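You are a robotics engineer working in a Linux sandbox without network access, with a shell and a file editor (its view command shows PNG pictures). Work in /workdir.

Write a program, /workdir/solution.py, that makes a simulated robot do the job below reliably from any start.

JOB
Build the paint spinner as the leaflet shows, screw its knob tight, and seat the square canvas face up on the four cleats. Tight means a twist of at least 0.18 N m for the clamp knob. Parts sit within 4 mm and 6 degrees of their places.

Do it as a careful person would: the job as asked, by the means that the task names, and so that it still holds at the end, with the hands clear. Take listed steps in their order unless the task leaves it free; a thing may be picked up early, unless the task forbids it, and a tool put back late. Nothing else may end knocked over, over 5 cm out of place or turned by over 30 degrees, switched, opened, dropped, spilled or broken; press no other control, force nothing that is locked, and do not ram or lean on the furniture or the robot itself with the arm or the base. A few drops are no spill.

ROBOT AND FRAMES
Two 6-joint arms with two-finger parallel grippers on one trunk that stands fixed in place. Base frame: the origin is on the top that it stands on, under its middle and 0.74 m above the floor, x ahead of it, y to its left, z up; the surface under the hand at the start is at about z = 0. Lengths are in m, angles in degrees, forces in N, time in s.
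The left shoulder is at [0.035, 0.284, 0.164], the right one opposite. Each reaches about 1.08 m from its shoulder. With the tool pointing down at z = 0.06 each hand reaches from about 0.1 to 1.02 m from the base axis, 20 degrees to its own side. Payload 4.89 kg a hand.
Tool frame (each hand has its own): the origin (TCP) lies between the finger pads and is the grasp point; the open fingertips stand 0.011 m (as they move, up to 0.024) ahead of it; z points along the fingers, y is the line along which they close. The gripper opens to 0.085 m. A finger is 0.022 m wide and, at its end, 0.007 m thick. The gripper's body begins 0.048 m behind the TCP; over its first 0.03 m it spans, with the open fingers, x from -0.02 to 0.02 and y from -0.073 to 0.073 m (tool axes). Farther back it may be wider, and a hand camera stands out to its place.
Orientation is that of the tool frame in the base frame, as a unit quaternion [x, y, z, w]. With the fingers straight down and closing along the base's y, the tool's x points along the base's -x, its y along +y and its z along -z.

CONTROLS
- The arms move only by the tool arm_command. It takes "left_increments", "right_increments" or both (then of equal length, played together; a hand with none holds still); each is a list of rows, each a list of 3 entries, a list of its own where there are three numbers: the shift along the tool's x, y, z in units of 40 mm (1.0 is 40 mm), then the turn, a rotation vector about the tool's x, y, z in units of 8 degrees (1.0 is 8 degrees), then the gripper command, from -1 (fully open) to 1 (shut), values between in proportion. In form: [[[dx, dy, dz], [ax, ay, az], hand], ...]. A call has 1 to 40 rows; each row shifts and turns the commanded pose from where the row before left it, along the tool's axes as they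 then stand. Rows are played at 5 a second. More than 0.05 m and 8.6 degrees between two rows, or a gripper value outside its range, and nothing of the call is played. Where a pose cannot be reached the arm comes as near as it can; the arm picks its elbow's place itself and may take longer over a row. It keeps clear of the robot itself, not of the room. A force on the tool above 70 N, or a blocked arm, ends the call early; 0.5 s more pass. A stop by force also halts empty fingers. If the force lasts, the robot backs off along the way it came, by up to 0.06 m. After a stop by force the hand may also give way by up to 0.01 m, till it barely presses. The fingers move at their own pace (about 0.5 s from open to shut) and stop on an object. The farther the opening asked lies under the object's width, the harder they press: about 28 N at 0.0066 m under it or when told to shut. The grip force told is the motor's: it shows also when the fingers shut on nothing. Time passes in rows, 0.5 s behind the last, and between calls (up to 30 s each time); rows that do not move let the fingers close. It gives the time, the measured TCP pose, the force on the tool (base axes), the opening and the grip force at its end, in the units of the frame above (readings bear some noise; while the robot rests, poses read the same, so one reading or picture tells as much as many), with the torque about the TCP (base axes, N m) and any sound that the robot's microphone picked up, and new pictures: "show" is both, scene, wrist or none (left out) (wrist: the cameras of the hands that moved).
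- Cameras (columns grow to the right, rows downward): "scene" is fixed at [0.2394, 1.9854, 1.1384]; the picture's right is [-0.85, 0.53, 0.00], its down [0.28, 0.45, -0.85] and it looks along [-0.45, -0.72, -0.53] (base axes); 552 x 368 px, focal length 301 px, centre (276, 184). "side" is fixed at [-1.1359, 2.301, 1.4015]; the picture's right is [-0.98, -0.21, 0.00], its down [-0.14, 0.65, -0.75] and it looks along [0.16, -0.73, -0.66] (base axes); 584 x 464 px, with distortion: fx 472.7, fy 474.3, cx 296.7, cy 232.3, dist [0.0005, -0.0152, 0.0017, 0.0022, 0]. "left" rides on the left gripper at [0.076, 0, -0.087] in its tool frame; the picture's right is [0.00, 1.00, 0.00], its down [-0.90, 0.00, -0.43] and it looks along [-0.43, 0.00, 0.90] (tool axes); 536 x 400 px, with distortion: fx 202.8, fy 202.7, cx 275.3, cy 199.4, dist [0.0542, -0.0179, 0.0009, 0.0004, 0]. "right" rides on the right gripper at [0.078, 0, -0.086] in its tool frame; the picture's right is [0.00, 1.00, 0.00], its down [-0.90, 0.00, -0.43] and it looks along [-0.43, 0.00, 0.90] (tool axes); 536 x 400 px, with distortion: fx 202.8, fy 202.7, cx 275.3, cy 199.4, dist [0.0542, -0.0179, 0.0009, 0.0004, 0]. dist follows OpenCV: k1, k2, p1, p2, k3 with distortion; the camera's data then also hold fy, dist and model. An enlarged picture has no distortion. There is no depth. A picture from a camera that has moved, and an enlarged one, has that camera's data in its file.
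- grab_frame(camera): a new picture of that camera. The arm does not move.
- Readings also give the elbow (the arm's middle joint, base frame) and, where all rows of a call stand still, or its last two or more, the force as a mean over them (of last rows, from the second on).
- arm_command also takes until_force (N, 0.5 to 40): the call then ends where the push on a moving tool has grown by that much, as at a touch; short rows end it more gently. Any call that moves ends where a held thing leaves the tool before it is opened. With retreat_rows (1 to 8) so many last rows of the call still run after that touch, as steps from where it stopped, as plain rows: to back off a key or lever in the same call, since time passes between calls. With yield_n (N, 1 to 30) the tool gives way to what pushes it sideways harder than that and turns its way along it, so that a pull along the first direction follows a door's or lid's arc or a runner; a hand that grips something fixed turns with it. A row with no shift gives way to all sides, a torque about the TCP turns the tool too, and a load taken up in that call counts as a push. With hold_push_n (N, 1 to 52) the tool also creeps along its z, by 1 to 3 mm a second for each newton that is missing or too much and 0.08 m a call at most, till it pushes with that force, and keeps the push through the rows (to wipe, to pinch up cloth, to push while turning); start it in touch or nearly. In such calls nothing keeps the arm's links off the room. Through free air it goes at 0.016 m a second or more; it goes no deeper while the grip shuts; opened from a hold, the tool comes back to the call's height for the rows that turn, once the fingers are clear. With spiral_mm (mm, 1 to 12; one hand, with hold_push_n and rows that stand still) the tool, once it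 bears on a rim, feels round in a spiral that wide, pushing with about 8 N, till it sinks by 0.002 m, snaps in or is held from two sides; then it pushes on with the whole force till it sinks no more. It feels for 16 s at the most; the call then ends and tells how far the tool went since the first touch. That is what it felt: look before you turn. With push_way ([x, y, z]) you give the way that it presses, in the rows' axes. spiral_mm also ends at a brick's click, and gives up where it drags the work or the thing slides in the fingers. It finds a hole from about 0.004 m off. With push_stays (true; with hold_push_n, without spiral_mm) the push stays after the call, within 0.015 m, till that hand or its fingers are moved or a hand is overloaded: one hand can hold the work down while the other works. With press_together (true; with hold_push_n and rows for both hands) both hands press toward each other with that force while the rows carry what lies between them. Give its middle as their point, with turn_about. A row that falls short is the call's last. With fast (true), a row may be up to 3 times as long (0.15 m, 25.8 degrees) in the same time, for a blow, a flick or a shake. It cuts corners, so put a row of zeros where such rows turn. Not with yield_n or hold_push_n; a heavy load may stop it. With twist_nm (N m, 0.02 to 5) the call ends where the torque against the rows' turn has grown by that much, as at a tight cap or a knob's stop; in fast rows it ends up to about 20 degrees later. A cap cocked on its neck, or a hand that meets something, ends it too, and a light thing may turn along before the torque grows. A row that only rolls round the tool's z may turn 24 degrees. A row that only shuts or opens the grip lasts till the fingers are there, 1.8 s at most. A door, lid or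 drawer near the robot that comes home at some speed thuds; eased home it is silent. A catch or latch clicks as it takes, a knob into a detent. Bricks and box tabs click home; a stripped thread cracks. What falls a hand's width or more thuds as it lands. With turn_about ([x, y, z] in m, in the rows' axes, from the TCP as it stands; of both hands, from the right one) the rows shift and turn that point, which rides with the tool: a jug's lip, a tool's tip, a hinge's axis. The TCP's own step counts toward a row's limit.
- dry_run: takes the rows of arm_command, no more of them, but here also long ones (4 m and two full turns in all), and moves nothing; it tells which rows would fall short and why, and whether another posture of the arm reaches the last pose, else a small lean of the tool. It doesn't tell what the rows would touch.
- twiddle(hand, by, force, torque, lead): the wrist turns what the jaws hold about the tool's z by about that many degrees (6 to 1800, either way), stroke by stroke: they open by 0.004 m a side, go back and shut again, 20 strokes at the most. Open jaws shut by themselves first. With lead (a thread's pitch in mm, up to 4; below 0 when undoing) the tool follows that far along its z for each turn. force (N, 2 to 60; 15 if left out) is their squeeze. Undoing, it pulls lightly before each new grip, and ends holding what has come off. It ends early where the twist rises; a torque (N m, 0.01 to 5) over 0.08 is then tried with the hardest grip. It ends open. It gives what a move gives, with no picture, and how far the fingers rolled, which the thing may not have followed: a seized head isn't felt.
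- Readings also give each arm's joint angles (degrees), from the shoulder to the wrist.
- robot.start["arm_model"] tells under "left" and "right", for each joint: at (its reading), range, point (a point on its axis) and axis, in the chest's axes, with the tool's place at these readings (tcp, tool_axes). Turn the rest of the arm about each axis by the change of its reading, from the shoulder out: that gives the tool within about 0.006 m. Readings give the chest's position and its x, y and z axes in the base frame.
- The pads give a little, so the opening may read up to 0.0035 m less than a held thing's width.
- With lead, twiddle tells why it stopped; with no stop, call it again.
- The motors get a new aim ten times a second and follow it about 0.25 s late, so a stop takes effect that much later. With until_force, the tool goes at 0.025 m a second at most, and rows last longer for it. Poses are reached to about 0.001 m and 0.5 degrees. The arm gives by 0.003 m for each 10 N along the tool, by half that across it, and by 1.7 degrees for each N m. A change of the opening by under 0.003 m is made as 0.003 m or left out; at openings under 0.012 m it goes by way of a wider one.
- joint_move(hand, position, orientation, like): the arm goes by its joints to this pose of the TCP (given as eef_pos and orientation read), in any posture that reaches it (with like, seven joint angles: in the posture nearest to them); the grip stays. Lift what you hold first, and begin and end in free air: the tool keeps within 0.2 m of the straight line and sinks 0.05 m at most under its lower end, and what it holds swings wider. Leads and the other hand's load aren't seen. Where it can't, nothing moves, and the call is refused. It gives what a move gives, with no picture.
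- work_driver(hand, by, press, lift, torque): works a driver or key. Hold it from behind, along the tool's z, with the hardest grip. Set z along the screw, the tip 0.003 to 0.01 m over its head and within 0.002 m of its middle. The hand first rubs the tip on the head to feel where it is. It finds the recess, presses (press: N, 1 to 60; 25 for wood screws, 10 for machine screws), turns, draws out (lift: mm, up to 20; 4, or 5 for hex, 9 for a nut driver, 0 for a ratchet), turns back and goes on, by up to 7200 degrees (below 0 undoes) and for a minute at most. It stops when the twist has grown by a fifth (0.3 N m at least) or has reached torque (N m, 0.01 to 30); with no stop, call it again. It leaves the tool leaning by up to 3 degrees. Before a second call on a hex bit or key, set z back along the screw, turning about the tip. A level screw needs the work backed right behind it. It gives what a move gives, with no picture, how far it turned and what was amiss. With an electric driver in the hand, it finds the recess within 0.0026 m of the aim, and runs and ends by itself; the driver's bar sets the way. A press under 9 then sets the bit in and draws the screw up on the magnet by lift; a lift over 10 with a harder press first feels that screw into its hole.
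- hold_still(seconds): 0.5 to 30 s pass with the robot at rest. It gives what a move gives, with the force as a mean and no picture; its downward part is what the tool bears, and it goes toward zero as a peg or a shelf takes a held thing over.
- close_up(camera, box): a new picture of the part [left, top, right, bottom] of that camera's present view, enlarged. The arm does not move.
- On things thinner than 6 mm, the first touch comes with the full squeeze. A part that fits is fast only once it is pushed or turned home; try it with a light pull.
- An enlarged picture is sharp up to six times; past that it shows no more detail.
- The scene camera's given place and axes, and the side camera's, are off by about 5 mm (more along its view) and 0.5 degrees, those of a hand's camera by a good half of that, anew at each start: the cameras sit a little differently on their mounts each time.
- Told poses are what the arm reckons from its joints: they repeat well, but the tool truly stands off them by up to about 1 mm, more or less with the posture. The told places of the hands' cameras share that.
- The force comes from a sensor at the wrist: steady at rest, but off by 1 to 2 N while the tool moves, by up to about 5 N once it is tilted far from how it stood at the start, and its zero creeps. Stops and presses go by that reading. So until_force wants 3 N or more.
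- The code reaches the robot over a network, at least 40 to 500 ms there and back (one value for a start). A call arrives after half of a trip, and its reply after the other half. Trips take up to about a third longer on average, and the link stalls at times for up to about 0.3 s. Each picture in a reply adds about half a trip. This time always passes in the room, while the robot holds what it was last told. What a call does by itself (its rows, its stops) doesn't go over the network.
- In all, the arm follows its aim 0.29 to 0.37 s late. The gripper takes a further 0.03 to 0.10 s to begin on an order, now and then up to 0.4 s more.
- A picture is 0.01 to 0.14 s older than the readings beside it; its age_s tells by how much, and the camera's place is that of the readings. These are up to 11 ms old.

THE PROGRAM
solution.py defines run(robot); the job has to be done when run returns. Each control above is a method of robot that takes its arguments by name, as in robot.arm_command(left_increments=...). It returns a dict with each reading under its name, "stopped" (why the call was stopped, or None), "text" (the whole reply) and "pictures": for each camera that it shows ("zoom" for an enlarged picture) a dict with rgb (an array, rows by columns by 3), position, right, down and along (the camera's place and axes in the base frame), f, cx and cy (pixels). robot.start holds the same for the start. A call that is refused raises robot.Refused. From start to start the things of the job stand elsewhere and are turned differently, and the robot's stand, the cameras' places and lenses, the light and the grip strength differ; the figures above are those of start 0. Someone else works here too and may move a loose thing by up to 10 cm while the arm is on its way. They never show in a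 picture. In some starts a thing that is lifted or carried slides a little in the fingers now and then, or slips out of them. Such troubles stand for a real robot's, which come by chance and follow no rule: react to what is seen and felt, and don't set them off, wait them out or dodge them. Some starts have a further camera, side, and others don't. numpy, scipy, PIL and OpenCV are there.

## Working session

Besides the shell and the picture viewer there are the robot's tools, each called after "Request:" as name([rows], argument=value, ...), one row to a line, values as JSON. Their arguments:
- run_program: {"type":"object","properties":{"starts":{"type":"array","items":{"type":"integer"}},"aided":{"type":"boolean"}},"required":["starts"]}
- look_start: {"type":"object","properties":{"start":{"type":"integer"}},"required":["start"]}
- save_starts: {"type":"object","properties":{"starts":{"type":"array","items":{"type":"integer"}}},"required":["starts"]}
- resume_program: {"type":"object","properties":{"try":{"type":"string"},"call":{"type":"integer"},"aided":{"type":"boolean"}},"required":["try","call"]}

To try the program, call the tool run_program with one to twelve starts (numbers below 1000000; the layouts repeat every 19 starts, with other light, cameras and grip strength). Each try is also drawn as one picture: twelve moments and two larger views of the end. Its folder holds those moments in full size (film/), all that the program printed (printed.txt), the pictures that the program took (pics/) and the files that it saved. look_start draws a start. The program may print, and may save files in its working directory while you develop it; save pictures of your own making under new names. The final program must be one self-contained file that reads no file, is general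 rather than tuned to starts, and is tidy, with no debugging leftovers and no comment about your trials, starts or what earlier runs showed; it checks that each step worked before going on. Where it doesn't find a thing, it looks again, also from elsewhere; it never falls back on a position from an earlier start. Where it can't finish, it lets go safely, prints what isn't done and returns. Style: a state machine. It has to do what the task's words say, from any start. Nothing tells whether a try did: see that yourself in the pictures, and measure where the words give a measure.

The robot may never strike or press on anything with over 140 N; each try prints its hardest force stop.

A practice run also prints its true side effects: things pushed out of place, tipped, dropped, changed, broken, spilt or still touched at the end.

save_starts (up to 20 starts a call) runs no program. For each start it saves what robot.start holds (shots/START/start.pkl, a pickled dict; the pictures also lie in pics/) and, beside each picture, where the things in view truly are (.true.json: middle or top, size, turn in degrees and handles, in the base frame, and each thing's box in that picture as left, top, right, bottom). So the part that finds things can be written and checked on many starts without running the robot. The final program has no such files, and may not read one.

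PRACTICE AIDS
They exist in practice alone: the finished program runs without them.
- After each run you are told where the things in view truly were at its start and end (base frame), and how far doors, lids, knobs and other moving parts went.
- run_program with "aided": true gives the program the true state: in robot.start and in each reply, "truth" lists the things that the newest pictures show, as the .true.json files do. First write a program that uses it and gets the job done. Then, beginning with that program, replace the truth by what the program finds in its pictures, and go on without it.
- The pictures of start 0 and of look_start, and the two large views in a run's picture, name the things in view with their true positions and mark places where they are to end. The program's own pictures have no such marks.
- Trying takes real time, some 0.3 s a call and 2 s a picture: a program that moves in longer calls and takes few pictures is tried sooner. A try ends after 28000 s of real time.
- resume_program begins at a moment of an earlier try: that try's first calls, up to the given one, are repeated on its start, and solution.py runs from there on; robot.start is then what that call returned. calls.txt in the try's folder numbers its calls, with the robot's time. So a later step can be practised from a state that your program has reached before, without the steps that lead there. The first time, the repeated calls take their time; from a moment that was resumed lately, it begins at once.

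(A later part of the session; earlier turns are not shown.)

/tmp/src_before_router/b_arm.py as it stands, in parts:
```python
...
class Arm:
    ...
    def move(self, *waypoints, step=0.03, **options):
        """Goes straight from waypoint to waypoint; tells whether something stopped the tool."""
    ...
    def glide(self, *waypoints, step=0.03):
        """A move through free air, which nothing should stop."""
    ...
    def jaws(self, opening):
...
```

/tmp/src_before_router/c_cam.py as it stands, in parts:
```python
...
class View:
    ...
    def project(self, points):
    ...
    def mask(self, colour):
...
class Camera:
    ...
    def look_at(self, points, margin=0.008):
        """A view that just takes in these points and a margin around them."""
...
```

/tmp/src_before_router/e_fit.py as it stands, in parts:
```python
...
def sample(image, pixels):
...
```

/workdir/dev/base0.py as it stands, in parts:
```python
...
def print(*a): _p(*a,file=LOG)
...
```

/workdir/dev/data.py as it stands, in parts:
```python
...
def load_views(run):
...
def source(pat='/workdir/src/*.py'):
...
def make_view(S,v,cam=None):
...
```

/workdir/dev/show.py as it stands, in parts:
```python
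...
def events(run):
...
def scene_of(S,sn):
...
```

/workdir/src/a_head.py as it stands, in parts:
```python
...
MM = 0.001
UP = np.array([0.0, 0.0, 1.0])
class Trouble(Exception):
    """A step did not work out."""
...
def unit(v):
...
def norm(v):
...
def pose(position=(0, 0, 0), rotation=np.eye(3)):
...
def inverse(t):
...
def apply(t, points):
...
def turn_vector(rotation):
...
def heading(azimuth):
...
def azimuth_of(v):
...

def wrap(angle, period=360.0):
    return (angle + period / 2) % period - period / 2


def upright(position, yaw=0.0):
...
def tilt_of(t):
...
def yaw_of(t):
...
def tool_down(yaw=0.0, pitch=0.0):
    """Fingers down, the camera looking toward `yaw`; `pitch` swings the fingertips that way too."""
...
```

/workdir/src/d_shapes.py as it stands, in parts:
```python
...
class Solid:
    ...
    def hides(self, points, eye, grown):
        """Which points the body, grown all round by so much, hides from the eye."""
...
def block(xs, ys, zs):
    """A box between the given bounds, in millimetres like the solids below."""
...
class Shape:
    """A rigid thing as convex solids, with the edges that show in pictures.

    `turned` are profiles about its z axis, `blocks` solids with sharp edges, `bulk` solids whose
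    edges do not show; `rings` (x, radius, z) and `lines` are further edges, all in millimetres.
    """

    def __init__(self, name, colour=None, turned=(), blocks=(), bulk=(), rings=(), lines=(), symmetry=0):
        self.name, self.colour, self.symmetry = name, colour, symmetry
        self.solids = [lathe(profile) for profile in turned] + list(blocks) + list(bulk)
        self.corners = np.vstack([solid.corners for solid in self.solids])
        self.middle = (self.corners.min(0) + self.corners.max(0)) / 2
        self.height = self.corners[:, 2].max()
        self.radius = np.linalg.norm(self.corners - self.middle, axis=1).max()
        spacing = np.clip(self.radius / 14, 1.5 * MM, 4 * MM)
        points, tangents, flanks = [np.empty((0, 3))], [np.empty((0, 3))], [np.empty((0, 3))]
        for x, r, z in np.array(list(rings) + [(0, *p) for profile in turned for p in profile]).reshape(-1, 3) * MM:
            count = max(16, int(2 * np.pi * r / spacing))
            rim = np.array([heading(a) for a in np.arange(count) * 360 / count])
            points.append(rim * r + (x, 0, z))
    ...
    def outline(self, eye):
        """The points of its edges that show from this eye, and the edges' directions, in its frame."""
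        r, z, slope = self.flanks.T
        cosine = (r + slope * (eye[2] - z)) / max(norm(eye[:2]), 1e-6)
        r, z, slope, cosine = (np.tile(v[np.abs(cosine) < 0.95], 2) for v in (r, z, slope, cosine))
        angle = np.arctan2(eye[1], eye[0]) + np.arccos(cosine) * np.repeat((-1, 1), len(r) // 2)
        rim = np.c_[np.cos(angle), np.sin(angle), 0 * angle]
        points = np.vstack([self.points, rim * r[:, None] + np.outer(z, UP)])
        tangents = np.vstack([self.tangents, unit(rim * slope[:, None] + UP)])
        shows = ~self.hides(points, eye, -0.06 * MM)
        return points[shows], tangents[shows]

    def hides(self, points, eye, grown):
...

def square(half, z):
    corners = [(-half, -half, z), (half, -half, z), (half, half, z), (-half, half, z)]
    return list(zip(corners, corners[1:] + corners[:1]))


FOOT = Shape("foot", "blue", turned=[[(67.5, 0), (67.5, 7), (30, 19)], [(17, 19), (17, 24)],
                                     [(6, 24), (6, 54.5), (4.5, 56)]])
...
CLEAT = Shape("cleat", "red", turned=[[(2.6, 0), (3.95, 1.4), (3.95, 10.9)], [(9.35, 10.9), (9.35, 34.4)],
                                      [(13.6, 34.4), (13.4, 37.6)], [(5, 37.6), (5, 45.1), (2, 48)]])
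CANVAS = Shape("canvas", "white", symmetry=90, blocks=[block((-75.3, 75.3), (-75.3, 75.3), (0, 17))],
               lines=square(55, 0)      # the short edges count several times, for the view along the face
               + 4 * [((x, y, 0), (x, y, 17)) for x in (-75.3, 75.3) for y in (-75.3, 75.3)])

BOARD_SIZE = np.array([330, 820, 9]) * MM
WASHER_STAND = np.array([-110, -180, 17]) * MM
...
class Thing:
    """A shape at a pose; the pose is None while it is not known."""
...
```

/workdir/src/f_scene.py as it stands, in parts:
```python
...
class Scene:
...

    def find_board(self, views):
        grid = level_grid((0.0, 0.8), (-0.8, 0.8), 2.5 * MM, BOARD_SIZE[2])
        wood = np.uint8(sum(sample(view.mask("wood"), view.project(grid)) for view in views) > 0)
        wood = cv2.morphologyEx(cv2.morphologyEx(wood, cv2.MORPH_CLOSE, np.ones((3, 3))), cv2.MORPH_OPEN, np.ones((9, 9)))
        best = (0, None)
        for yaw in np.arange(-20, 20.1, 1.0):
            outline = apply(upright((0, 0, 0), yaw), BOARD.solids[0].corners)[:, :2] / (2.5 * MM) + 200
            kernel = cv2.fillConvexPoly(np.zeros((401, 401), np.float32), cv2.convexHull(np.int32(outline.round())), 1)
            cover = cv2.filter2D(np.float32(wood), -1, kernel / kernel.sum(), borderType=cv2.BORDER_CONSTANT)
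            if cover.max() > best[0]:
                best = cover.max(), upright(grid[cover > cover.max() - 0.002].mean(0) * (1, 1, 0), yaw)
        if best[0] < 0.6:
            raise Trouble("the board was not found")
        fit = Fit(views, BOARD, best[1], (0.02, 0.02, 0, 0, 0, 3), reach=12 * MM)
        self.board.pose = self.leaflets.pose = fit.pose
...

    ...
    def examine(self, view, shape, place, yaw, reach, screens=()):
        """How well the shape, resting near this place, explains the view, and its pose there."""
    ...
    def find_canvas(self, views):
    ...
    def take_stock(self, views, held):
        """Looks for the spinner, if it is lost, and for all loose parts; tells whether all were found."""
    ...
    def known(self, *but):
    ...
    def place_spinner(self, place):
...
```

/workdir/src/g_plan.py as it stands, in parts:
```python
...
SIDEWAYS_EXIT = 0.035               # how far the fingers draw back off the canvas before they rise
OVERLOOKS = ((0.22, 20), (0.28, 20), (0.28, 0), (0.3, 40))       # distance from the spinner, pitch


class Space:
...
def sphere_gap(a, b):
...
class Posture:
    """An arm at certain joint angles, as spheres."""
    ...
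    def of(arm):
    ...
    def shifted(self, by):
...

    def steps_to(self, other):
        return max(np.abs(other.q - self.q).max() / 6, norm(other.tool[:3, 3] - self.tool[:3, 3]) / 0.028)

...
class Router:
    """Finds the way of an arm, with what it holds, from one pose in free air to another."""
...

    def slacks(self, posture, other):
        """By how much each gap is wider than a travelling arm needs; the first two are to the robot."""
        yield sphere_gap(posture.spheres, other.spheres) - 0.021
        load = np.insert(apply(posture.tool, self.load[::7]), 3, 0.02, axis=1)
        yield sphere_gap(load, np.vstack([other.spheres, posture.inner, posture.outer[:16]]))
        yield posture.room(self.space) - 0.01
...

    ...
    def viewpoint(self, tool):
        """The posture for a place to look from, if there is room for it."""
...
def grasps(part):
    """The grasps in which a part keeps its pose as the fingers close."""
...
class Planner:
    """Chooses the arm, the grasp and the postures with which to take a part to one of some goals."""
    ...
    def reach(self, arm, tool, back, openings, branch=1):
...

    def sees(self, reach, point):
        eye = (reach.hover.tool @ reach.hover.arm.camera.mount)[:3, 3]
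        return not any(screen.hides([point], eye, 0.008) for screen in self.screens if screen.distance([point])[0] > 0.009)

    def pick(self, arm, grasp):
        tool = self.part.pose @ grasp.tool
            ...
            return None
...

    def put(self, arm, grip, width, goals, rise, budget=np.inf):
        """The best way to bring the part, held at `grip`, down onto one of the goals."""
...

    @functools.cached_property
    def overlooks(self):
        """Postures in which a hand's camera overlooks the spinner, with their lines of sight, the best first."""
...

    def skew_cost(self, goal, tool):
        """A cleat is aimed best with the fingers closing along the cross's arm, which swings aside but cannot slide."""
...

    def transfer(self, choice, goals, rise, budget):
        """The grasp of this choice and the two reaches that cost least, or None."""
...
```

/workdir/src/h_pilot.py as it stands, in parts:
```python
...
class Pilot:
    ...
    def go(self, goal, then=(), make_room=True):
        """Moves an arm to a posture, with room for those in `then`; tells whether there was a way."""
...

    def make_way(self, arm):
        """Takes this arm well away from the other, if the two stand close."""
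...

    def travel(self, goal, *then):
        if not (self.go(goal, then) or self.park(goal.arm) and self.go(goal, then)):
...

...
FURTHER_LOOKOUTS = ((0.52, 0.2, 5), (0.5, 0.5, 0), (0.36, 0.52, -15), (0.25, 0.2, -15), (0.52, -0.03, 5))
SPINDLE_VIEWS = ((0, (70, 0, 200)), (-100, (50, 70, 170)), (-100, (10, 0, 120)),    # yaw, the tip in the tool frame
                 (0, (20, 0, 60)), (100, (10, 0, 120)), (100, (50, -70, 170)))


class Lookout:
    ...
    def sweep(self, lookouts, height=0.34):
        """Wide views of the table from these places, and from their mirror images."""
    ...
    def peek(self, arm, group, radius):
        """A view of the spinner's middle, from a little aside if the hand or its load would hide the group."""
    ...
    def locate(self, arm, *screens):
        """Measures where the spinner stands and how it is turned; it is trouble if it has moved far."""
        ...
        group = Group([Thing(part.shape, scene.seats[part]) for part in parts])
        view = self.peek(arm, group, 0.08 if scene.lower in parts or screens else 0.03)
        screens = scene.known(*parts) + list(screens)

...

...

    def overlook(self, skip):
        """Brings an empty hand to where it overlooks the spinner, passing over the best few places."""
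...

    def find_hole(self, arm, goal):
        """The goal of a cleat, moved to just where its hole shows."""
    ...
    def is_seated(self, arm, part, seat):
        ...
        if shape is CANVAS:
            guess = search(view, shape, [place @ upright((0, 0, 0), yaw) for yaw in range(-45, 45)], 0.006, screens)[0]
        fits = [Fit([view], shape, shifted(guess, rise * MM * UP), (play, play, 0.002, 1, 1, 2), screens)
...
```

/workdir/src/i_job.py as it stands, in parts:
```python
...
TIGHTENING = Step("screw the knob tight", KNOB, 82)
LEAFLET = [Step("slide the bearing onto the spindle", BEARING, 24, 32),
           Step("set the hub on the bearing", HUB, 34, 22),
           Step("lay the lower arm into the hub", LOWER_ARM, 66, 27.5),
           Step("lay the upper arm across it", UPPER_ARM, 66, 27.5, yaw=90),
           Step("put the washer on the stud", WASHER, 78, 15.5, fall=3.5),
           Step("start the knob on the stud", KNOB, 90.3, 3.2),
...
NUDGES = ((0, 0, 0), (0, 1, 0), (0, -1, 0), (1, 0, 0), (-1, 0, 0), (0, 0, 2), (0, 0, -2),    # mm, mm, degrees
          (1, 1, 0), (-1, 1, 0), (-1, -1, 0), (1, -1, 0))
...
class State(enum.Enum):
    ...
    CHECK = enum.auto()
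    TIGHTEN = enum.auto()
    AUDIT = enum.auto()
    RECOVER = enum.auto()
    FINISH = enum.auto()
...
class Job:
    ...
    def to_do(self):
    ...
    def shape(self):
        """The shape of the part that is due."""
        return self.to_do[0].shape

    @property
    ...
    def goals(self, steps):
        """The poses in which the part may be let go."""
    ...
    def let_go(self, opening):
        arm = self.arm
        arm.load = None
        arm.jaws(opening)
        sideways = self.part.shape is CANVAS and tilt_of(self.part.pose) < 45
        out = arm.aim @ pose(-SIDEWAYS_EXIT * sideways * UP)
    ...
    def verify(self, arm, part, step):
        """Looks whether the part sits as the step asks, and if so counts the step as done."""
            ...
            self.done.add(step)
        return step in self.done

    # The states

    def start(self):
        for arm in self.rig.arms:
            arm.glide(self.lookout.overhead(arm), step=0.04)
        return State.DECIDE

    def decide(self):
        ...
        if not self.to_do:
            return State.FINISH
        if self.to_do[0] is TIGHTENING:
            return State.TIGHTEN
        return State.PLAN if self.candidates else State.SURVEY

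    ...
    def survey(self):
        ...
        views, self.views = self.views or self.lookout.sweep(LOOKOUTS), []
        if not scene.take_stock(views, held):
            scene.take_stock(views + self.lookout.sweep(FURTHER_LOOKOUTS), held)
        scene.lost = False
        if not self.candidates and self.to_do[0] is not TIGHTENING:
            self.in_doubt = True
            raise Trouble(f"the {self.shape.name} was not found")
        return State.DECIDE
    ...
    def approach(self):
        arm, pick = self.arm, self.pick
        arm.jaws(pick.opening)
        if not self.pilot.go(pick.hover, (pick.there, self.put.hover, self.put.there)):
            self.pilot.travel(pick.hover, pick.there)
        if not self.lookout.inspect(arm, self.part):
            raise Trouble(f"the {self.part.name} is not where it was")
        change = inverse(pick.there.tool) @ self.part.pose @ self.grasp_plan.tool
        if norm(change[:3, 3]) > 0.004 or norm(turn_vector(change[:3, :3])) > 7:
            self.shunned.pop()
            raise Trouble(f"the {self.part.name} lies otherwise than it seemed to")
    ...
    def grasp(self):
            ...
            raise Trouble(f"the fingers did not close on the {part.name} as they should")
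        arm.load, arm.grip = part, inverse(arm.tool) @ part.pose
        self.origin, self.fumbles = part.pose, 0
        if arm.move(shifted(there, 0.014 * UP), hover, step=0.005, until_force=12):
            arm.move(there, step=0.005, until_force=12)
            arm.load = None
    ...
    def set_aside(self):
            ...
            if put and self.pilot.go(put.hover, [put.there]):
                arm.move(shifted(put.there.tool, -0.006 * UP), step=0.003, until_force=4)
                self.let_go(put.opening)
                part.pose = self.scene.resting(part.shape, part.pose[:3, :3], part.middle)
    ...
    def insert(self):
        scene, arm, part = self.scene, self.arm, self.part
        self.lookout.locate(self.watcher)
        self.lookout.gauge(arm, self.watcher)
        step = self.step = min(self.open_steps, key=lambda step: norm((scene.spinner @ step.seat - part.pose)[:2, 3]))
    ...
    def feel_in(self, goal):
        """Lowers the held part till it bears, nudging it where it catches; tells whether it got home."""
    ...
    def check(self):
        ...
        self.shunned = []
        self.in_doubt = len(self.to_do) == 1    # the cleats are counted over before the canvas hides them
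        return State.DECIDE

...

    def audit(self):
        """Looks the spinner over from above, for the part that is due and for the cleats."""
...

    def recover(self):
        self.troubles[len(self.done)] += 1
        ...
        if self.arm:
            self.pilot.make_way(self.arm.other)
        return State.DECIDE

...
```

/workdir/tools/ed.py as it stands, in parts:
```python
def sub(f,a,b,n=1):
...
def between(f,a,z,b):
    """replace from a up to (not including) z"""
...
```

View /tmp/m.png

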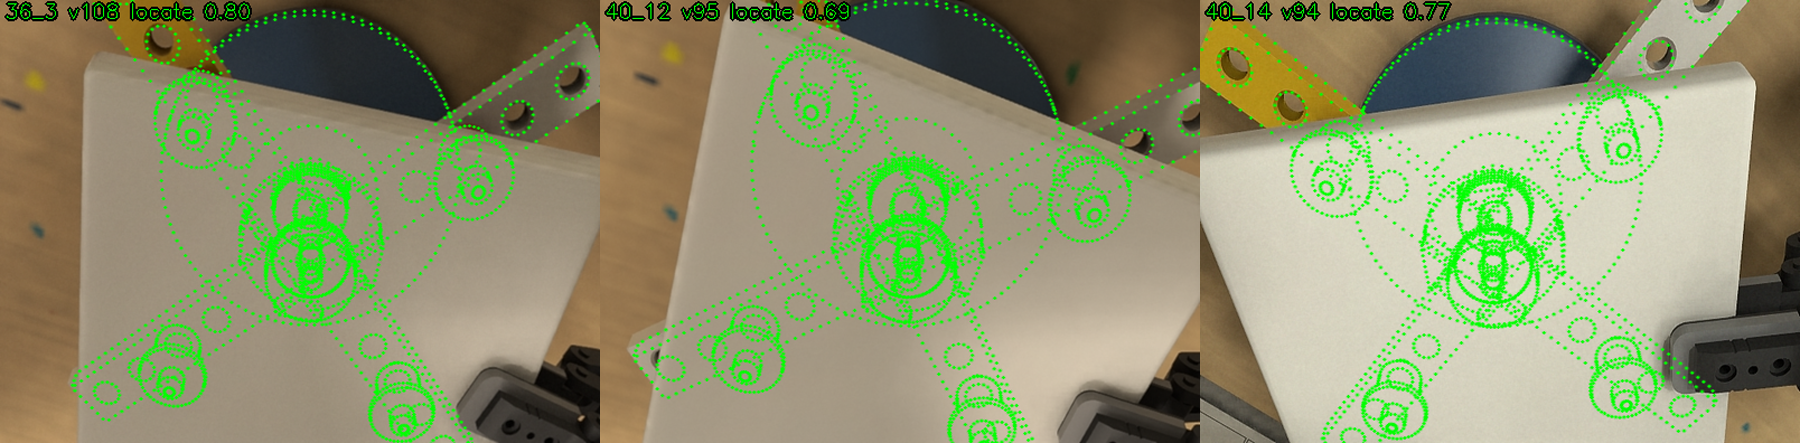

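```bash
cd /workdir && sed -n 75,231p src/b_arm.py; cat dev/sim.py
```

```text
        inward, elbow, wrist, link, along = self._chain(q)
        second = wrist + self.offset * inward
        third = second + self.wrist * link

        def rods(*ends):
            return np.vstack([np.c_[np.linspace(a, b, n), np.full(n, r)] for a, b, n, r in ends])

        inner = rods((self.base * (1, 1, 0), self.base + 0.02 * UP, 5, 0.068),
                     (self.base, self.base + 0.16 * inward, 5, 0.064),
                     (self.base + 0.138 * inward, elbow + 0.138 * inward, 11, 0.054),
                     (elbow, elbow + 0.16 * inward, 4, 0.064))
        outer = rods((elbow, wrist, 11, 0.045), (wrist - 0.02 * inward, second, 5, 0.043),
                     (second - 0.025 * link, third, 4, 0.043), (third - 0.025 * along, third + 0.14 * along, 6, 0.043))
        return inner, outer


class Arm:
    """One arm: its readings, the pose that it was last told, and its basic moves."""

    def __init__(self, rig, name):
        self.rig, self.name = rig, name
        start = rig.robot.start
        self.model = Kinematics(start["arm_model"][name], np.array(start["chest position"]))
        self.aim = self.tool
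        self.opening = self.width
        self.load = None            # the part in the fingers
        self.grip = None            # its pose in the tool frame
        self.camera = Camera(self, start["pictures"][name])

    def _reading(self, key):
        return self.rig.readings[f"{self.name}_{key}"]

    @property
    def tool(self):
        return pose(self._reading("eef_pos"), Rotation.from_quat(self._reading("orientation")).as_matrix())

    @property
    def joints(self):
        return np.array(self._reading("joint angles"))[list(JOINTS)]

    @property
    def branch(self):
        return 1 if self.joints[4] >= 0 else -1

    @property
    def force(self):
        return np.array(self._reading("contact_force"))

    @property
    def torque(self):
        return np.array(self._reading("ft_torque"))

    @property
    def width(self):
        return self._reading("width")

    @property
    def other(self):
        return next(arm for arm in self.rig.arms if arm is not self)

    def _rows(self, poses):
        jaws = float(np.clip(1 - 2 * self.opening / FULL_OPENING, -1, 1))
        steps = [inverse(a) @ b for a, b in zip([self.aim] + poses, poses)]
        return [[(s[:3, 3] / 0.04).tolist(), (turn_vector(s[:3, :3]) / 8).tolist(), jaws] for s in steps]

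    def _divide(self, waypoints, step):
        poses, last = [], self.aim
        for goal in waypoints:
            shift, spin = goal[:3, 3] - last[:3, 3], turn_vector(last[:3, :3].T @ goal[:3, :3])
            count = max(1, int(np.ceil(max(norm(shift) / step, norm(spin) / 8) - 1e-6)))
            poses += [pose(last[:3, 3] + shift * k, last[:3, :3] @ turn(spin * k))
                      for k in np.arange(1, count + 1) / count]
            last = goal
        return poses

    def move(self, *waypoints, step=0.03, **options):
        """Goes straight from waypoint to waypoint; tells whether something stopped the tool."""
        poses = self._divide(waypoints, step)
        for first in range(0, len(poses), 40):
            chunk = poses[first:first + 40]
            reply = self.rig.call("arm_command", **{f"{self.name}_increments": self._rows(chunk)}, **options)
            short = "out of reach" in reply["text"]
            self.aim = self.tool if reply["stopped"] or short or "yield_n" in options else chunk[-1]
            self.check_load()
            if short:
                raise Trouble(f"the {self.name} arm cannot reach its pose")
            if reply["stopped"]:
                return True
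        return False

    def glide(self, *waypoints, step=0.03):
        """A move through free air, which nothing should stop."""
        if self.move(*waypoints, step=step):
            raise Trouble(f"the {self.name} arm was stopped on its way")
        self._rein_in(0.001, 0.5)

    def _rein_in(self, slack, angle_slack):
        """Keeps the reckoned aim within the given slack of where the tool is read to be."""
        shift = self.tool[:3, 3] - self.aim[:3, 3]
        spin = turn_vector(self.tool[:3, :3] @ self.aim[:3, :3].T)
        shift, spin = shift * (np.abs(shift) > slack), spin * (np.abs(spin) > angle_slack)
        shift, spin = shift - 0.3 * slack * np.sign(shift), spin - 0.3 * angle_slack * np.sign(spin)
        self.aim = pose(self.aim[:3, 3] + shift, turn(spin) @ self.aim[:3, :3])
        return bool(shift.any() or spin.any())

    def settle(self, goal, step=0.015):
        """Goes to a pose in free air as exactly as the arm's steps allow."""
        for _ in range(3):
            if self.move(goal, goal, goal, step=step):
                raise Trouble(f"the {self.name} arm was stopped on its way")
            if not self._rein_in(0.00065, 0.4):
                break

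    def swing_to(self, tool, joints):
        """Goes by the joints, as it must where the wrist passes through its straight posture."""
        reply = self.rig.call("joint_move", hand=self.name, position=tool[:3, 3].tolist(),
                              orientation=Rotation.from_matrix(tool[:3, :3]).as_quat().tolist(),
                              like=np.insert(joints, 2, 0.0).tolist())
        self.aim = self.tool
        self.check_load()
        if reply["stopped"]:
            raise Trouble(f"the {self.name} arm was stopped on its way")

    def jaws(self, opening):
        self.opening = opening
        self.move(self.aim)

    def feel(self, goal):
        """Takes one small step and gives the force that bears on the tool once it rests."""
        self.move(*[goal] * 5)
        return np.array(self.rig.readings.get(f"{self.name}_mean force", self.force))

    def check_load(self):
        if self.load is not None and self.width < 0.004:
            raise Dropped(f"the {self.load.name} slipped out of the fingers")


class Rig:
    """The robot with its newest readings."""

    def __init__(self, robot):
        self.robot = robot
        self.readings = robot.start
        self.left, self.right = self.arms = [Arm(self, "left"), Arm(self, "right")]

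    def call(self, control, **arguments):
        try:
            reply = getattr(self.robot, control)(**arguments)
        except self.robot.Refused as refusal:
            raise Trouble(f"{control} was refused: {refusal}") from None
        if "left_eef_pos" in reply:
            self.readings = reply
            for arm in self.arms:
                if arm.load:
                    arm.load.pose = arm.tool @ arm.grip
        return reply

"""Offline kinematic run of the state machine with perfect perception. python3 dev/sim.py 0-18 | 100-140 [-v]"""
import sys,time,traceback; sys.path.insert(0,'/workdir/dev')
from show import *
from scipy.spatial.transform import Rotation
S=source(); cv2.setNumThreads(1)
FOUND=pickle.load(open('/workdir/dev/found.pkl','rb'))
def set_board(sc,B): sc.board.pose=sc.leaflets.pose=B; sc.room.pose=S.upright(B[:3,3])
def split(F): return (F[0],F[1:]) if abs(F[0][2,3])<1e-4 and abs(F[1][2,3]-0.009)<2e-3 else (F[-1],F[:-1])
def layout(n):
    if n<19: return split(FOUND[n])
    rng=np.random.default_rng(n); sc=S.Scene(); B=S.upright((rng.uniform(.30,.356),rng.uniform(-.07,.066),0),rng.normal(0,.5)); set_board(sc,B)
    sc.canvas.pose=B@S.RACK
    bases=[S.Thing(S.Shape('b',bulk=[S.lathe([(78,0),(78,100)])]),S.pose((.06,y,0))) for y in(-.42,.42)]
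    pegs=S.Thing(S.Shape('p',bulk=S.BOARD.solids[1:]),B)
    for k,p in enumerate(sc.parts[:11]):
        for t in range(500):
            b,P=split(FOUND[rng.integers(19)]); j=rng.integers(7,11) if k>=7 else k
            m=S.apply(B@S.inverse(b)@P[j],p.shape.middle)+np.r_[rng.normal(0,.025,2),0]*(p is not sc.washer)
            Q=S.turn((0,0,90+rng.normal(0,10) if 'arm' in p.name else rng.uniform(0,360)))
            if k>=7 and rng.random()<.09: Q=Q@S.turn((0,80,0))
            off=sc.off_board(m)
            if p is sc.hub and -.006<off<.045 and rng.random()<.6: Q=Q@S.turn((0,60,0))@S.turn((0,0,rng.uniform(0,90)))
            elif p.shape in(S.BEARING,S.KNOB) and 0<off<.013: Q=S.turn((0,-17,0))
            elif p is sc.hub and -.002<off<.016 or k>=7 and abs(off)<.005: continue
            p.pose=sc.resting(p.shape,Q,m); sk=S.apply(p.pose,p.shape.skin)
            if p is sc.washer or S.Space(sc.known(p)+bases+[pegs,sc.mast,sc.leaflets]).gap(sk)>.008 and S.norm((m-S.apply(B,S.WASHER_STAND))[:2])>.045: break
    return B,[p.pose for p in sc.parts]
class Fake:
    class Refused(Exception): pass
    def __init__(s,n):
        s.start=pickle.load(open('/workdir/shots/%d/start.pkl'%(n%19),'rb')); s.r=dict(s.start); s.hits={}; s.n=0; s.state=''
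    def bind(s,job): s.job=job; s.aim={a.name:a.tool for a in job.rig.arms}
    def put(s,a,T,q):
        s.r[a.name+'_eef_pos']=T[:3,3].copy(); s.r[a.name+'_orientation']=Rotation.from_matrix(T[:3,:3]).as_quat(); s.r[a.name+'_joint angles']=np.insert(q,2,0); s.aim[a.name]=T
        job=s.job; p=S.Posture(a,q); H=S.hand_points(T,s.r[a.name+'_width']); L=np.vstack([p.inner[10:],p.outer])
        g={'hand':s.space.gap(H),'link':s.space.gap(L[:,:3],L[:,3]),'arm':S.sphere_gap(p.spheres,S.Posture(a.other,a.other.joints).spheres)-.015,
           'self':S.sphere_gap(np.vstack([p.outer[9:],p.hand]),p.inner[:21])-.02}
        if a.load and s.state=='carry': g['load']=s.space.gap(S.apply(T@a.grip,a.load.shape.skin))
        for k,v in g.items():
            key=(s.state,job.to_do[0].shape.name if job.to_do else '',k)
            if v<-.0006 and key[::2]!=('set_aside','hand'): s.hits[key]=min(s.hits.get(key,0),round(v*1e3))
    def reply(s,text='',stopped=None):
        s.n+=1; s.r['time_s']+=0.8; return dict(s.r,text=text,stopped=stopped)
    def arm_command(s,left_increments=None,right_increments=None,**k):
        a=s.job.rig.arms[left_increments is None]; T=s.aim[a.name]; q=a.joints; s.space=S.Space(s.job.scene.obstacles(s.job.part,a.load))
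        for d,w,g in left_increments or right_increments:
            assert S.norm(d)*.04<=.0501 and S.norm(w)*8<=8.6
            T=T@S.pose(np.array(d)*.04,S.turn(np.array(w)*8)); q2=a.model.solve(T,1 if q[4]>0 else -1,0.0); s.r['time_s']+=.2
            if q2 is None or np.abs(q2-q).max()>60: return s.reply('out of reach')
            q=q2; o=(1-g)/2*.085; s.r[a.name+'_width']=o if o>.002 or s.state not in('grasp',) and not a.load else s.job.grasp_plan.width; s.put(a,T,q)
        return s.reply()
    def joint_move(s,hand,position,orientation,like):
        a=getattr(s.job.rig,hand); s.space=S.Space(s.job.scene.obstacles(s.job.part)); s.state in('carry','finish') or s.hits.update({(s.state,'','joint_move'):0})
        s.put(a,S.pose(position,Rotation.from_quat(orientation).as_matrix()),np.array(like)[list(S.JOINTS)]); return s.reply()
    def hold_still(s,seconds): return s.reply()
    def twiddle(s,**k): return s.reply('','torque asked for')
def simulate(n,verbose=False,hook=None):
    B,P=layout(n); robot=Fake(n); job=S.Job(robot); robot.bind(job); sc=job.scene; out=[]; t0=time.process_time(); true=dict(zip(sc.parts,P))
    S.print=lambda *a: out.append((job.to_do[0].shape.name+' ' if job.to_do else '')+' '.join(map(str,a)))
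    for a in job.rig.arms: a.camera.look_wide=lambda: None
    sc.find_board=lambda v: set_board(sc,B)
    def find(v,wanted):
        for p in wanted: p.pose=true[p]
    sc.find=find; L=job.lookout
    def calibrate(arm):
        tip=S.apply(sc.foot.pose,S.SPINDLE_TIP.middle); ok=0
        for yaw,offset in S.SPINDLE_VIEWS:
            R=S.tool_down(yaw-45*arm.model.side); ok+=job.pilot.visit(arm,S.pose(tip-R@offset*1e-3,R))
        if ok<5: out.append('calib only %d'%ok)
        sc.place_spinner(S.pose(sc.foot.pose[:3,3]))
    def inspect(arm,part):
        eye=(arm.tool@arm.camera.mount)[:3,3]; o=S.Posture(arm.other,arm.other.joints)
        if any(t.hides([part.middle],eye) for t in sc.known(part)+[sc.mast] if t.distance([part.middle])[0]>.009) or S.sphere_gap(np.c_[np.linspace(eye,part.middle,20),np.zeros(20)],np.vstack([o.spheres,S.Posture(arm,arm.joints).inner]))<0: out.append('hidden '+part.name)
        return True
    L.calibrate=calibrate; L.inspect=inspect; L.gauge=lambda *a: None; L.locate=lambda *a: None; L.find_hole=lambda a,g: g; L.is_seated=lambda *a: True; L.missing=lambda *a: []
    def wrap(name):
        f=getattr(job,name)
        def g():
            robot.state=name; t=time.process_time()
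            if hook: hook(job,name)
            try: r=f()
            finally:
                for p in sc.known(): true[p]=p.pose
            if name=='plan' and r is S.State.APPROACH:
                if job.detour: out.append(('pinch ' if job.grasp_plan.leeway>.004 else 'detour ')+job.part.name)
                if verbose: print('plan',job.part.name,(job.part.middle*1e3).round(),job.arm.name,'cost %.1f+%.1f lean %d/%d w %d'%(job.pick.cost,job.put.cost,S.lean_of(job.pick.there.tool),S.lean_of(job.put.there.tool),job.grasp_plan.width*1e3),job.pick.there.q.round(),job.put.there.q.round(),'cpu %.1f t %d'%(time.process_time()-t,robot.r['time_s']))
            return r
        setattr(job,name,g)
    for st in S.State:
        if st is not S.State.END: wrap(st.name.lower())
    S.MOST_TROUBLES=4
    try: job.run()
    except KeyboardInterrupt: return job
    except Exception: out.append(traceback.format_exc())
    done=not job.to_do; msgs=[m for m in dict.fromkeys(out) if 'is built' not in m and 'Not done' not in m]
    return '%d %s t%d cpu%d %s %s'%(n,'ok' if done else 'FAIL',robot.r['time_s'],time.process_time()-t0,['%s%s'%(m,' x%d'%out.count(m) if out.count(m)>1 else '') for m in msgs] or '',' '.join('%s:%s'%('/'.join(k),v) for k,v in robot.hits.items()))
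if __name__=='__main__':
    from multiprocessing import Pool
    N=[]
    for a in sys.argv[1].split(','): N+=list(range(int(a.split('-')[0]),int(a.split('-')[-1])+1))
    if '-v' in sys.argv:
        for n in N: print(simulate(n,True))
    else:
        with Pool(2) as Pl:
            clean=[]
            for o in Pl.imap(simulate,N):
                if len(o.replace('carry//joint_move:0','').replace('finish//joint_move:0','').split())>4: print(o[:400],flush=True)
                else: clean.append([int(o.split()[2][1:]),int(o.split()[3][3:])])
            print('clean',len(clean),'of',len(N),'time,cpu',np.mean(clean,0) if clean else '')
```

```bash
cd /workdir && export OMP_NUM_THREADS=1 OPENBLAS_NUM_THREADS=1; cat > /tmp/t.py <<'EOF'
import sys; sys.path.insert(0,'/workdir/dev')
from canv import *
S=source(); MM=1e-3
old=S.Shape.outline
def soft(s,eye):
    p,t=old(s,eye)
    if s is not S.CANVAS: return p,t
    keep=~s.hides(p+0.004*S.unit(p-eye),eye,-0.06*MM); return p[keep],t[keep]
D=[]
for run in sorted(glob.glob('/workdir/runs/036_*')+glob.glob('/workdir/runs/040_*')):
    R=load_views(run); ev=events(run)
    sw=[e for e in ev if e['kind']=='sweep'][0]
    for e in ev:
        if e['kind']=='inspect' and e['part']==11:
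            r=R[e['v0']]; D.append((e,make_view(S,r),[t for t in r['truth'] if t['name']=='square canvas'][0],[make_view(S,R[i]) for i in range(sw['v0'],sw['v1'])]))
for nm,f in(('old',old),('soft',soft)):
    S.Shape.outline=f; E=[]; F=[]
    for e,v,t,sw in D:
        sc=scene_of(S,e['before']); p=sc.canvas
        val,pl=sc.examine(v,p.shape,p.middle,S.yaw_of(p.pose),0.01,sc.known(p))
        E.append([*(S.apply(pl,p.shape.middle)-t['centre'])*1e3,S.tilt_of(pl)-t['tilt'],val])
        sc.find_canvas(sw); F.append(99 if p.pose is None else S.norm(p.middle-t['centre'])*1e3)
    E=np.array(E); print(nm,E.mean(0).round(2),E.std(0).round(2),E[:,4].round(2),np.round(F,1))
EOF
python3 /tmp/t.py
```

```text
old [-0.27  0.18 -0.64  0.02  0.92] [0.58 0.71 0.05 0.07 0.05] [0.84 0.81 0.99 0.96 0.95 0.96 0.97 0.9  0.95 0.91 0.98 0.91 0.9  0.95 0.94 0.87] [1.9 2.  3.1 1.8 2.  3.2 5.9 4.7 1.7 4.4 3.1 3.1 4.3 4.7 3.9 2.9]
soft [-0.27  0.15 -0.64  0.02  0.93] [0.58 0.75 0.06 0.07 0.05] [0.84 0.81 0.99 0.96 0.95 0.96 0.97 0.9  0.95 0.91 0.98 0.91 0.94 0.95 0.94 0.88] [2.  2.1 3.5 1.8 2.9 3.1 4.7 4.8 1.8 4.4 3.3 3.3 4.3 4.8 3.9 2.9]
```

```bash
cd /workdir && cp -r src /tmp/src_bak_1 && cat > /tmp/e.py <<'EOF'
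from ed import *
f='src/d_shapes.py'
sub(f,'''    edges do not show; `rings` (x, radius, z) and `lines` are further edges, all in millimetres.
    """

    def __init__(self, name, colour=None, turned=(), blocks=(), bulk=(), rings=(), lines=(), symmetry=0):
        self.name, self.colour, self.symmetry = name, colour, symmetry
''','''    edges do not show; `rings` (x, radius, z) and `lines` are further edges, all in millimetres.
    Of a `rounded` shape only the silhouette shows.
    """

    def __init__(self, name, colour=None, turned=(), blocks=(), bulk=(), rings=(), lines=(), symmetry=0,
                 rounded=False):
        self.name, self.colour, self.symmetry, self.rounded = name, colour, symmetry, rounded
''')
sub(f,'''        shows = ~self.hides(points, eye, -0.06 * MM)
''','''        shows = ~self.hides(points + 4 * MM * self.rounded * unit(points - eye), eye, -0.06 * MM)
''')
between(f,'def square(half, z):','FOOT = Shape(','')
between(f,'CANVAS = Shape("canvas"','BOARD_SIZE =','''CANVAS = Shape("canvas", "white", symmetry=90, rounded=True, blocks=[block((-75.3, 75.3), (-75.3, 75.3), (0, 17))],
               lines=4 * [((x, y, 0), (x, y, 17)) for x in (-75.3, 75.3) for y in (-75.3, 75.3)])   # to weigh more

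''')
f='src/f_scene.py'
sub(f,'''    def find_board(self, views):
''','''    @property
    def covered(self):
        """Whether the canvas is over the spinner."""
        return self.canvas.pose is not None and norm((self.canvas.pose - self.spinner)[:2, 3]) < 0.035

    def find_board(self, views):
''')
f='src/g_plan.py'
sub(f,'''(0.3, 40))       # distance from the spinner, pitch
''','''(0.3, 40))       # distance from the spinner, pitch
UNDERLOOKS = ((0.2, 52), (0.2, 64), (0.28, 52), (0.2, 42))       # from here the cleats show under the canvas
''')
sub(f,'''    def steps_to(self, other):
''','''    @property
    def eye(self):
        return apply(self.tool, self.arm.camera.mount[:3, 3])

    def sight(self, point, radius):
        """Spheres that fill the camera's view of so much around a point."""
        return np.c_[np.linspace(self.eye, point, 8), np.linspace(0, radius, 8)]

    def steps_to(self, other):
''')
sub(f,'''    def slacks(self, posture, other):
''','''    def load_spheres(self, posture):
        return np.insert(apply(posture.tool, self.load[::7]), 3, 0.02, axis=1)

    def slacks(self, posture, other):
''')
sub(f,'''        load = np.insert(apply(posture.tool, self.load[::7]), 3, 0.02, axis=1)
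        yield sphere_gap(load, np''','''        yield sphere_gap(self.load_spheres(posture), np''')
between(f,'    def sees(self, reach, point):','    def pick(self, arm, grasp):','''    def sees(self, reach, point):
        return not any(screen.hides([point], reach.hover.eye, 0.008)
                       for screen in self.screens if screen.distance([point])[0] > 0.009)

''')
between(f,'''    @functools.cached_property
    def overlooks(self):''','    def skew_cost(','''    def viewpoints(self, stances):
        """Postures in which a hand's camera faces the spinner from these distances and pitches, the best first."""
        found = []
        for arm in self.scene.parks:
            router = Router(self.scene, arm)
            for (rank, (distance, pitch)), yaw in itertools.product(enumerate(stances), range(0, 360, 20)):
                posture = router.viewpoint(pose(self.scene.top, tool_down(yaw, pitch)) @ pose((-0.042, 0, -distance)))
                if posture:
                    found.append((0.5 * rank + posture.strain, posture))
        return [posture for _, posture in sorted(found, key=lambda option: option[0])]

    @functools.cached_property
    def overlooks(self):
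        return self.viewpoints(OVERLOOKS)

    def beside(self, put):
        """Where the hand that has put the canvas down draws back to, before it rises."""
        tool = put.there.tool @ pose(-SIDEWAYS_EXIT * UP)
        return self.reach(put.there.arm, tool, 0.04 * UP, [put.opening], put.there.branch)

    def watch_posts(self, put):
        """Where the other hand can watch while this one puts the canvas down."""
        away = self.beside(put)
        busy = away and np.vstack([posture.spheres for posture in (put.there, put.hover, away.there, away.hover)])
        return [post for post in self.overlooks if away and post.arm is not put.there.arm
                and sphere_gap(post.sight(self.scene.top, 0.07)[:-2], busy) > 0 and sphere_gap(post.spheres, busy) > 0.03]

''')
f='src/f_scene.py'
sub(f,'''    @property
    def covered(self):''','''    @property
    def top(self):
        """The middle of the spinner at the height of its cleats."""
        return self.spinner[:3, 3] + 0.1 * UP

    @property
    def covered(self):''')
f='src/h_pilot.py'
between(f,'    def make_way(self, arm):','    def travel(','''    def make_way(self, arm, spheres, margin=0.0):
        """Takes this arm and its load away from these spheres; tells whether they are clear of them."""
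        def gap(posture):
            return sphere_gap(np.vstack([posture.spheres, router.load_spheres(posture)]), spheres) - margin

        router, here, other = Router(self.scene, arm), Posture.of(arm), Posture.of(arm.other)
        if gap(here) > 0:
            return True
        nearby = [here.shifted(0.2 * heading(azimuth) + 0.03 * UP) for azimuth in range(0, 360, 30) if arm.load]
        places = [place for place in nearby if place and min(router.slacks(place, other)) > 0]
        places += sorted(self.scene.parks[arm], key=gap, reverse=True)[:6]
        return any(self.go(place, make_room=False) for place in places if gap(place) > 0)

    def take_post(self, post):
        """Goes to where an empty hand has a free view of the spinner; tells whether it got there."""
        return not post.arm.load and self.go(post) and self.make_way(post.arm.other, post.sight(self.scene.top, 0.08))

''')
sub(f,'''        view = self.peek(arm, group, 0.08 if scene.lower in parts or screens else 0.03)
''','''        view = self.peek(arm, group, 0.12 if scene.covered else 0.03 if arm.load and scene.lower not in parts else 0.08)
''')
between(f,'    def overlook(self, skip):','    def find_hole(','''    def overlook(self, posts):
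        """Gives the arm that has taken the first of these posts that can be taken."""
        for post in posts:
            if self.pilot.take_post(post):
                return post.arm
        raise Trouble("no hand finds a place from which to overlook the spinner")

    def missing_cleats(self):
        """The cleats that were built in but do not show in low views under the canvas."""
        scene, missing = self.scene, []
        unseen = [cleat for cleat in scene.cleats if cleat in scene.seats]
        for post in Planner(scene, None).viewpoints(UNDERLOOKS):
            patches = {cleat: apply(upright(cleat.pose[:3, 3], azimuth_of(post.eye - cleat.middle)), CLEAT_PATCH)
                       for cleat in unseen}
            shown = [cleat for cleat in unseen if not any(thing.hides(patches[cleat], post.eye, 1.5 * MM).any()
                                                          for thing in scene.known(cleat) + [scene.mast])]
            if shown and self.pilot.take_post(post):
                for cleat in shown:
                    view = post.arm.camera.look_at(patches[cleat], 0.03)
                    unseen.remove(cleat)
                    if sample(view.mask("red"), view.project(patches[cleat])[None]).mean() < 0.3:
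                        missing.append(cleat)
        return missing

''')
sub(f,'''(100, (50, -70, 170)))
''','''(100, (50, -70, 170)))
CLEAT_PATCH = np.array([(9, y, z) for y in (-4, 0, 4) for z in (13.5, 15.5, 17.5)]) * MM      # low on its body
''')
sub(f,'for yaw in range(-45, 45)], 0.006, screens)[0]','for yaw in range(-45, 45)], 0.02, screens)[0]')
f='src/i_job.py'
sub(f,'''    TIGHTEN = enum.auto()
''','''    TIGHTEN = enum.auto()
    UNCOVER = enum.auto()
''')
sub(f,'''        """The shape of the part that is due."""
        return self.to_do[0].shape
''','''        """The shape of the part that is due, or of the last one."""
        return (self.to_do + LEAFLET[-1:])[0].shape
''')
sub(f,'''        return step in self.done

''','''        return step in self.done

    def strike_off(self, part):
        """Counts the part as not built in."""
        seat = self.scene.seats.pop(part, None)
        self.done -= {step for step in LEAFLET if step.seat is seat}

''')
sub(f,'''            return State.FINISH
        if self.to_do[0]''','''            return State.FINISH
        if self.scene.covered:
            return State.UNCOVER
        if self.to_do[0]''')
sub(f,'''        if not scene.take_stock(views, held):
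            scene.take_stock(views + self.lookout.sweep(FURTHER_LOOKOUTS), held)
        scene.lost = False
        if not self.candidates and self.to_do[0] is not TIGHTENING:
            self.in_doubt = True
            raise''','''        if not scene.take_stock(views, held):
            self.in_doubt |= not scene.take_stock(views + self.lookout.sweep(FURTHER_LOOKOUTS), held)
        scene.lost = False
        if self.open_steps and not self.candidates:
            raise''')
sub(f,'''        arm, pick = self.arm, self.pick
        arm.jaws(pick.opening)
''','''        arm, pick = self.arm, self.pick
        if self.watcher is not arm:
            self.lookout.locate(self.lookout.overlook(Planner(self.scene, self.part).watch_posts(self.put)))
        arm.jaws(pick.opening)
''')
sub(f,'''        arm.load, arm.grip = part, inverse(arm.tool) @ part.pose
        self.origin, self.fumbles = part.pose, 0
        if arm.move(shifted(there, 0.014 * UP), hover, step=0.005, until_force=12):
''','''        arm.load, arm.grip, self.fumbles = part, inverse(arm.tool) @ part.pose, 0
        self.origin, lifted = (self.origin, self.put.hover.tool) if self.scene.covered else (part.pose, hover)
        if arm.move(shifted(there, 0.014 * UP), lifted, step=0.005, until_force=12):
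''')
sub(f,'''                arm.move(shifted(put.there.tool, -0.006 * UP), step=0.003, until_force=4)
''','''                if part.shape is CANVAS and not self.feel_in(shifted(goals[0], 0.006 * UP)):
                    arm.glide(put.hover.tool, step=0.015)
                    break
                arm.move(shifted(arm.aim, (put.there.tool[2, 3] - 0.006 - arm.aim[2, 3]) * UP), step=0.003, until_force=4)
''')
sub(f,'''        scene, arm, part = self.scene, self.arm, self.part
        self.lookout.locate(self.watcher)
''','''        scene, arm, part, before = self.scene, self.arm, self.part, self.scene.spinner
        self.lookout.locate(self.watcher)
        if scene.covered and is_near(before, scene.spinner, 0.003, 3):
            scene.place_spinner(before)     # what was measured with the whole cross in view is more exact
''')
sub(f,'''        change = inverse(pick.there.tool) @ self.part.pose @ self.grasp_plan.tool
        if norm(change[:3, 3]) > 0.004 or norm(turn_vector(change[:3, :3])) > 7:
''','''        if not is_near(pick.there.tool, self.part.pose @ self.grasp_plan.tool, 0.004, 7):
''')
sub(f,'''        arm = self.arm
        for x, y, spin in NUDGES:
            there = goal @ upright((x * MM, y * MM, 0), spin) @ inverse(arm.grip)
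''','''        arm, frame = self.arm, upright(goal[:3, 3], yaw_of(goal))
        for x, y, spin in NUDGES:
            there = frame @ upright((x * MM, y * MM, 0), spin) @ inverse(frame) @ goal @ inverse(arm.grip)
''')
sub(f,'''        self.in_doubt = len(self.to_do) == 1    # the cleats are counted over before the canvas hides them
''','''        self.in_doubt = self.shape is CANVAS    # the cleats are counted over before and after it goes on
''')
between(f,'    def audit(self):','    def recover(self):','''    def uncover(self):
        """Gets ready to take the canvas back to its rack, by playing its way from there backwards."""
        scene, canvas = self.scene, self.scene.canvas
        places = [canvas.pose @ upright((0, 0, 0), yaw) for yaw in range(0, 360, 90)]
        self.part, self.detour, self.in_doubt = canvas, True, True
        canvas.pose = self.origin
        planner = Planner(scene, canvas, self.shunned)
        plan = planner.transfer(grasps(canvas), places, self.rise, np.inf)
        canvas.pose = places[0]
        if not plan:
            raise Trouble("there is no way to take the canvas off")
        self.grasp_plan, _, self.put = plan
        self.arm, away = self.put.there.arm, planner.beside(self.put)
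        self.pick = self.put._replace(hover=away.there)
        self.shunned.append((self.arm, self.put.there.tool))
        self.arm.jaws(self.put.opening)
        self.pilot.travel(away.hover, away.there, self.put.there, self.put.hover)
        return State.GRASP

    def audit(self):
        """Looks the spinner over, for the part that is due and for the cleats."""
        scene, shape = self.scene, CLEAT if self.shape is CANVAS else self.shape
        arm = self.lookout.overlook(Planner(scene, None).overlooks[self.troubles[len(self.done)]::3])
        if shape is CLEAT:
            self.count_over(arm, CANVAS)
        self.lookout.locate(arm, *[Thing(shape, scene.spinner @ step.seat) for step in self.to_do if step.shape is shape])
        if scene.covered:
            for cleat in self.lookout.missing_cleats():
                self.strike_off(cleat)
                cleat.pose = None
            if self.to_do:
                self.strike_off(scene.canvas)
        else:
            self.count_over(arm, shape)
        self.in_doubt = False
        return State.DECIDE

    def count_over(self, arm, shape):
        """Forgets which parts of this shape are built in, and finds it out anew."""
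        scene = self.scene
        steps = [step for step in LEAFLET if step.shape is shape and step is not TIGHTENING]
        seats = [(scene.spinner @ step.seat)[:3, 3] for step in steps]
        parts = [part for part in scene.parts if part.shape is shape and part is not arm.other.load
                 and (part.pose is None or cdist([part.pose[:3, 3]], seats).min() < 0.035)]
        for part in parts:
            self.strike_off(part)
            part.pose = None
        for step in steps:
            unplaced = [part for part in parts if part.pose is None]
            if unplaced:
                self.verify(arm, unplaced[0], step)

''')
sub(f,'''            self.pilot.make_way(self.arm.other)
''','''            self.pilot.make_way(self.arm.other, Posture.of(self.arm).spheres, 0.04)
''')
sub('src/a_head.py','''def wrap(angle, period=360.0):''','''def is_near(a, b, distance, angle):
    change = inverse(a) @ b
    return norm(change[:3, 3]) < distance and norm(turn_vector(change[:3, :3])) < angle


def wrap(angle, period=360.0):''')
EOF
PYTHONPATH=tools python3 /tmp/e.py && cat tools/ed.py && grep -n "^FOOT\|^BOARD_SIZE\|def pick\|def travel\|def recover\|def find_hole\|def skew" src/*.py; cat dev/resume.py dev/x_go.py
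```

```text
def sub(f,a,b,n=1):
    f='/workdir/'+f; s=open(f).read(); assert s.count(a)>=1,(f,a); assert n==0 or s.count(a)==1,('many',f,a); open(f,'w').write(s.replace(a,b))
def between(f,a,z,b):
    """replace from a up to (not including) z"""
    f='/workdir/'+f; s=open(f).read(); assert s.count(a)==1,(f,a,s.count(a)); i=s.index(a); j=s.index(z,i+1) if z else len(s); open(f,'w').write(s[:i]+b+s[j:])
src/d_shapes.py:144:FOOT = Shape("foot", "blue", turned=[[(67.5, 0), (67.5, 7), (30, 19)], [(17, 19), (17, 24)],
src/d_shapes.py:165:BOARD_SIZE = np.array([330, 820, 9]) * MM
src/g_plan.py:308:    def pick(self, arm, grasp):
src/g_plan.py:365:    def skew_cost(self, goal, tool):
src/h_pilot.py:75:    def travel(self, goal, *then):
src/h_pilot.py:239:    def find_hole(self, arm, goal):
src/i_job.py:437:    def recover(self):
import glob, os
def _all(f):
    f=open(f,'rb'); out=[]
    while True:
        try: out.append(pickle.load(f))
        except Exception: return out
def restore(robot,run,call,kind=None):
    d='/workdir/runs/'+run
    class R0: start=pickle.load(open(d+'/start.pkl' if os.path.exists(d+'/start.pkl') else '/workdir/shots/%s/start.pkl'%run.split('start')[1],'rb'))
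    job=Job(R0); job.rig.robot=robot; job.rig.call('hold_still',seconds=0.5); NC[0]=call+1
    e=[e for e in _all(d+'/events.pkl') if e.get('call')==call and kind in(None,e['kind'])][0]; sn=e['before']; sc=job.scene
    sc.board.pose=sc.leaflets.pose=sn['board']; sc.room.pose=upright(sn['board'][:3,3])
    for p,T in zip(sc.parts,sn['poses']): p.pose=T
    sc.seats={sc.parts[k]:s for k,s in sn['seats'].items()}; sc.spinner=sn['spinner']
    V=_all(d+'/views.pkl')
    for a in job.rig.arms:
        s=sn['arms'][a.name]; a.aim=s['aim']; a.grip=s['grip']; a.load=s['load'] and sc.parts[s['load']]; a.opening=0 if a.load else s['width']
        a.camera.correction=sn['arms'][a.name].get('corr',([np.eye(4)]+[v['corr'] for v in V if v['hand']==a.name])[-1])
        if a.load: job.arm,job.part=a,a.load
    job.uncalibrated=[]; job.done={LEAFLET[k] for k in e['done']}; job.origin=e['origin']; job.grasp_plan=Grasp(None,0,0); job.pilot.choose_parks(job.rig.arms)
    return job
def run(robot):
    job=restore(robot,RUN,CALL); job.start=lambda: STATE; job.run()
```

```bash
cd /workdir && export OMP_NUM_THREADS=1 OPENBLAS_NUM_THREADS=1; cat > /tmp/e.py <<'EOF'
from ed import *
f='src/i_job.py'
sub(f,'''        self.pick = self.put._replace(hover=away.there)
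''','''        self.pick, canvas.pose = self.put._replace(hover=away.there), self.put.there.tool @ inverse(self.grasp_plan.tool)
''')
sub('dev/resume.py','''sc.seats={sc.parts[k]:s for k,s in sn['seats'].items()}''','''sc.seats={sc.parts[k]:next((t.seat for t in LEAFLET if t.shape is sc.parts[k].shape and np.allclose(t.seat,s)),s) for k,s in sn['seats'].items()}''')
f='dev/sim.py'
sub(f,'''; L.missing=lambda *a: []
''','''
    mc=L.missing_cleats; lose=['-u' in sys.argv]
    def missing():
        seen=[]
        class V:
            def mask(s,c): seen.append(1); return np.ones((4,4),np.uint8)
            def project(s,p): return np.ones((len(p),2))
        for a in job.rig.arms: a.camera.look_at=lambda *a: V()
        n0=robot.r['time_s']; mc()
        if len(seen)<4 or robot.r['time_s']-n0>45: out.append('under saw %d in %d s'%(len(seen),robot.r['time_s']-n0))
        if lose[0]: lose[0]=False; sc.cleats[0].pose=None; true[sc.cleats[0]]=P[7]; gone.append(sc.seats[sc.cleats[0]]); return [sc.cleats[0]]
        return []
    gone=[]
    def seated(arm,part,seat):
        if robot.state=='check': gone[:]=[g for g in gone if g is not seat]
        return not any(g is seat for g in gone)
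    L.missing_cleats=missing; L.is_seated=seated
''')
sub(f,"s.state in('carry','finish')","s.state in('carry','finish','audit','uncover','set_aside')")
EOF
PYTHONPATH=tools python3 /tmp/e.py; time python3 dev/sim.py 0-18 -u
```

```text
0 ok t875 cpu21 ['detour cleat'] 
5 ok t835 cpu19 ['detour cleat'] 
9 ok t834 cpu20 ['detour bearing'] 
10 ok t777 cpu20 ['detour cleat'] 
14 FAIL t583 cpu40 ['canvas CARRY: there is no free way to the spinner for both hands x4'] 
16 ok t856 cpu24 ['under saw 4 in 49 s', 'under saw 4 in 47 s'] 
clean 13 of 19 time,cpu [832.3077  20.1538]
real	3m39.691s
user	6m56.163s
sys	0m0.197s
```

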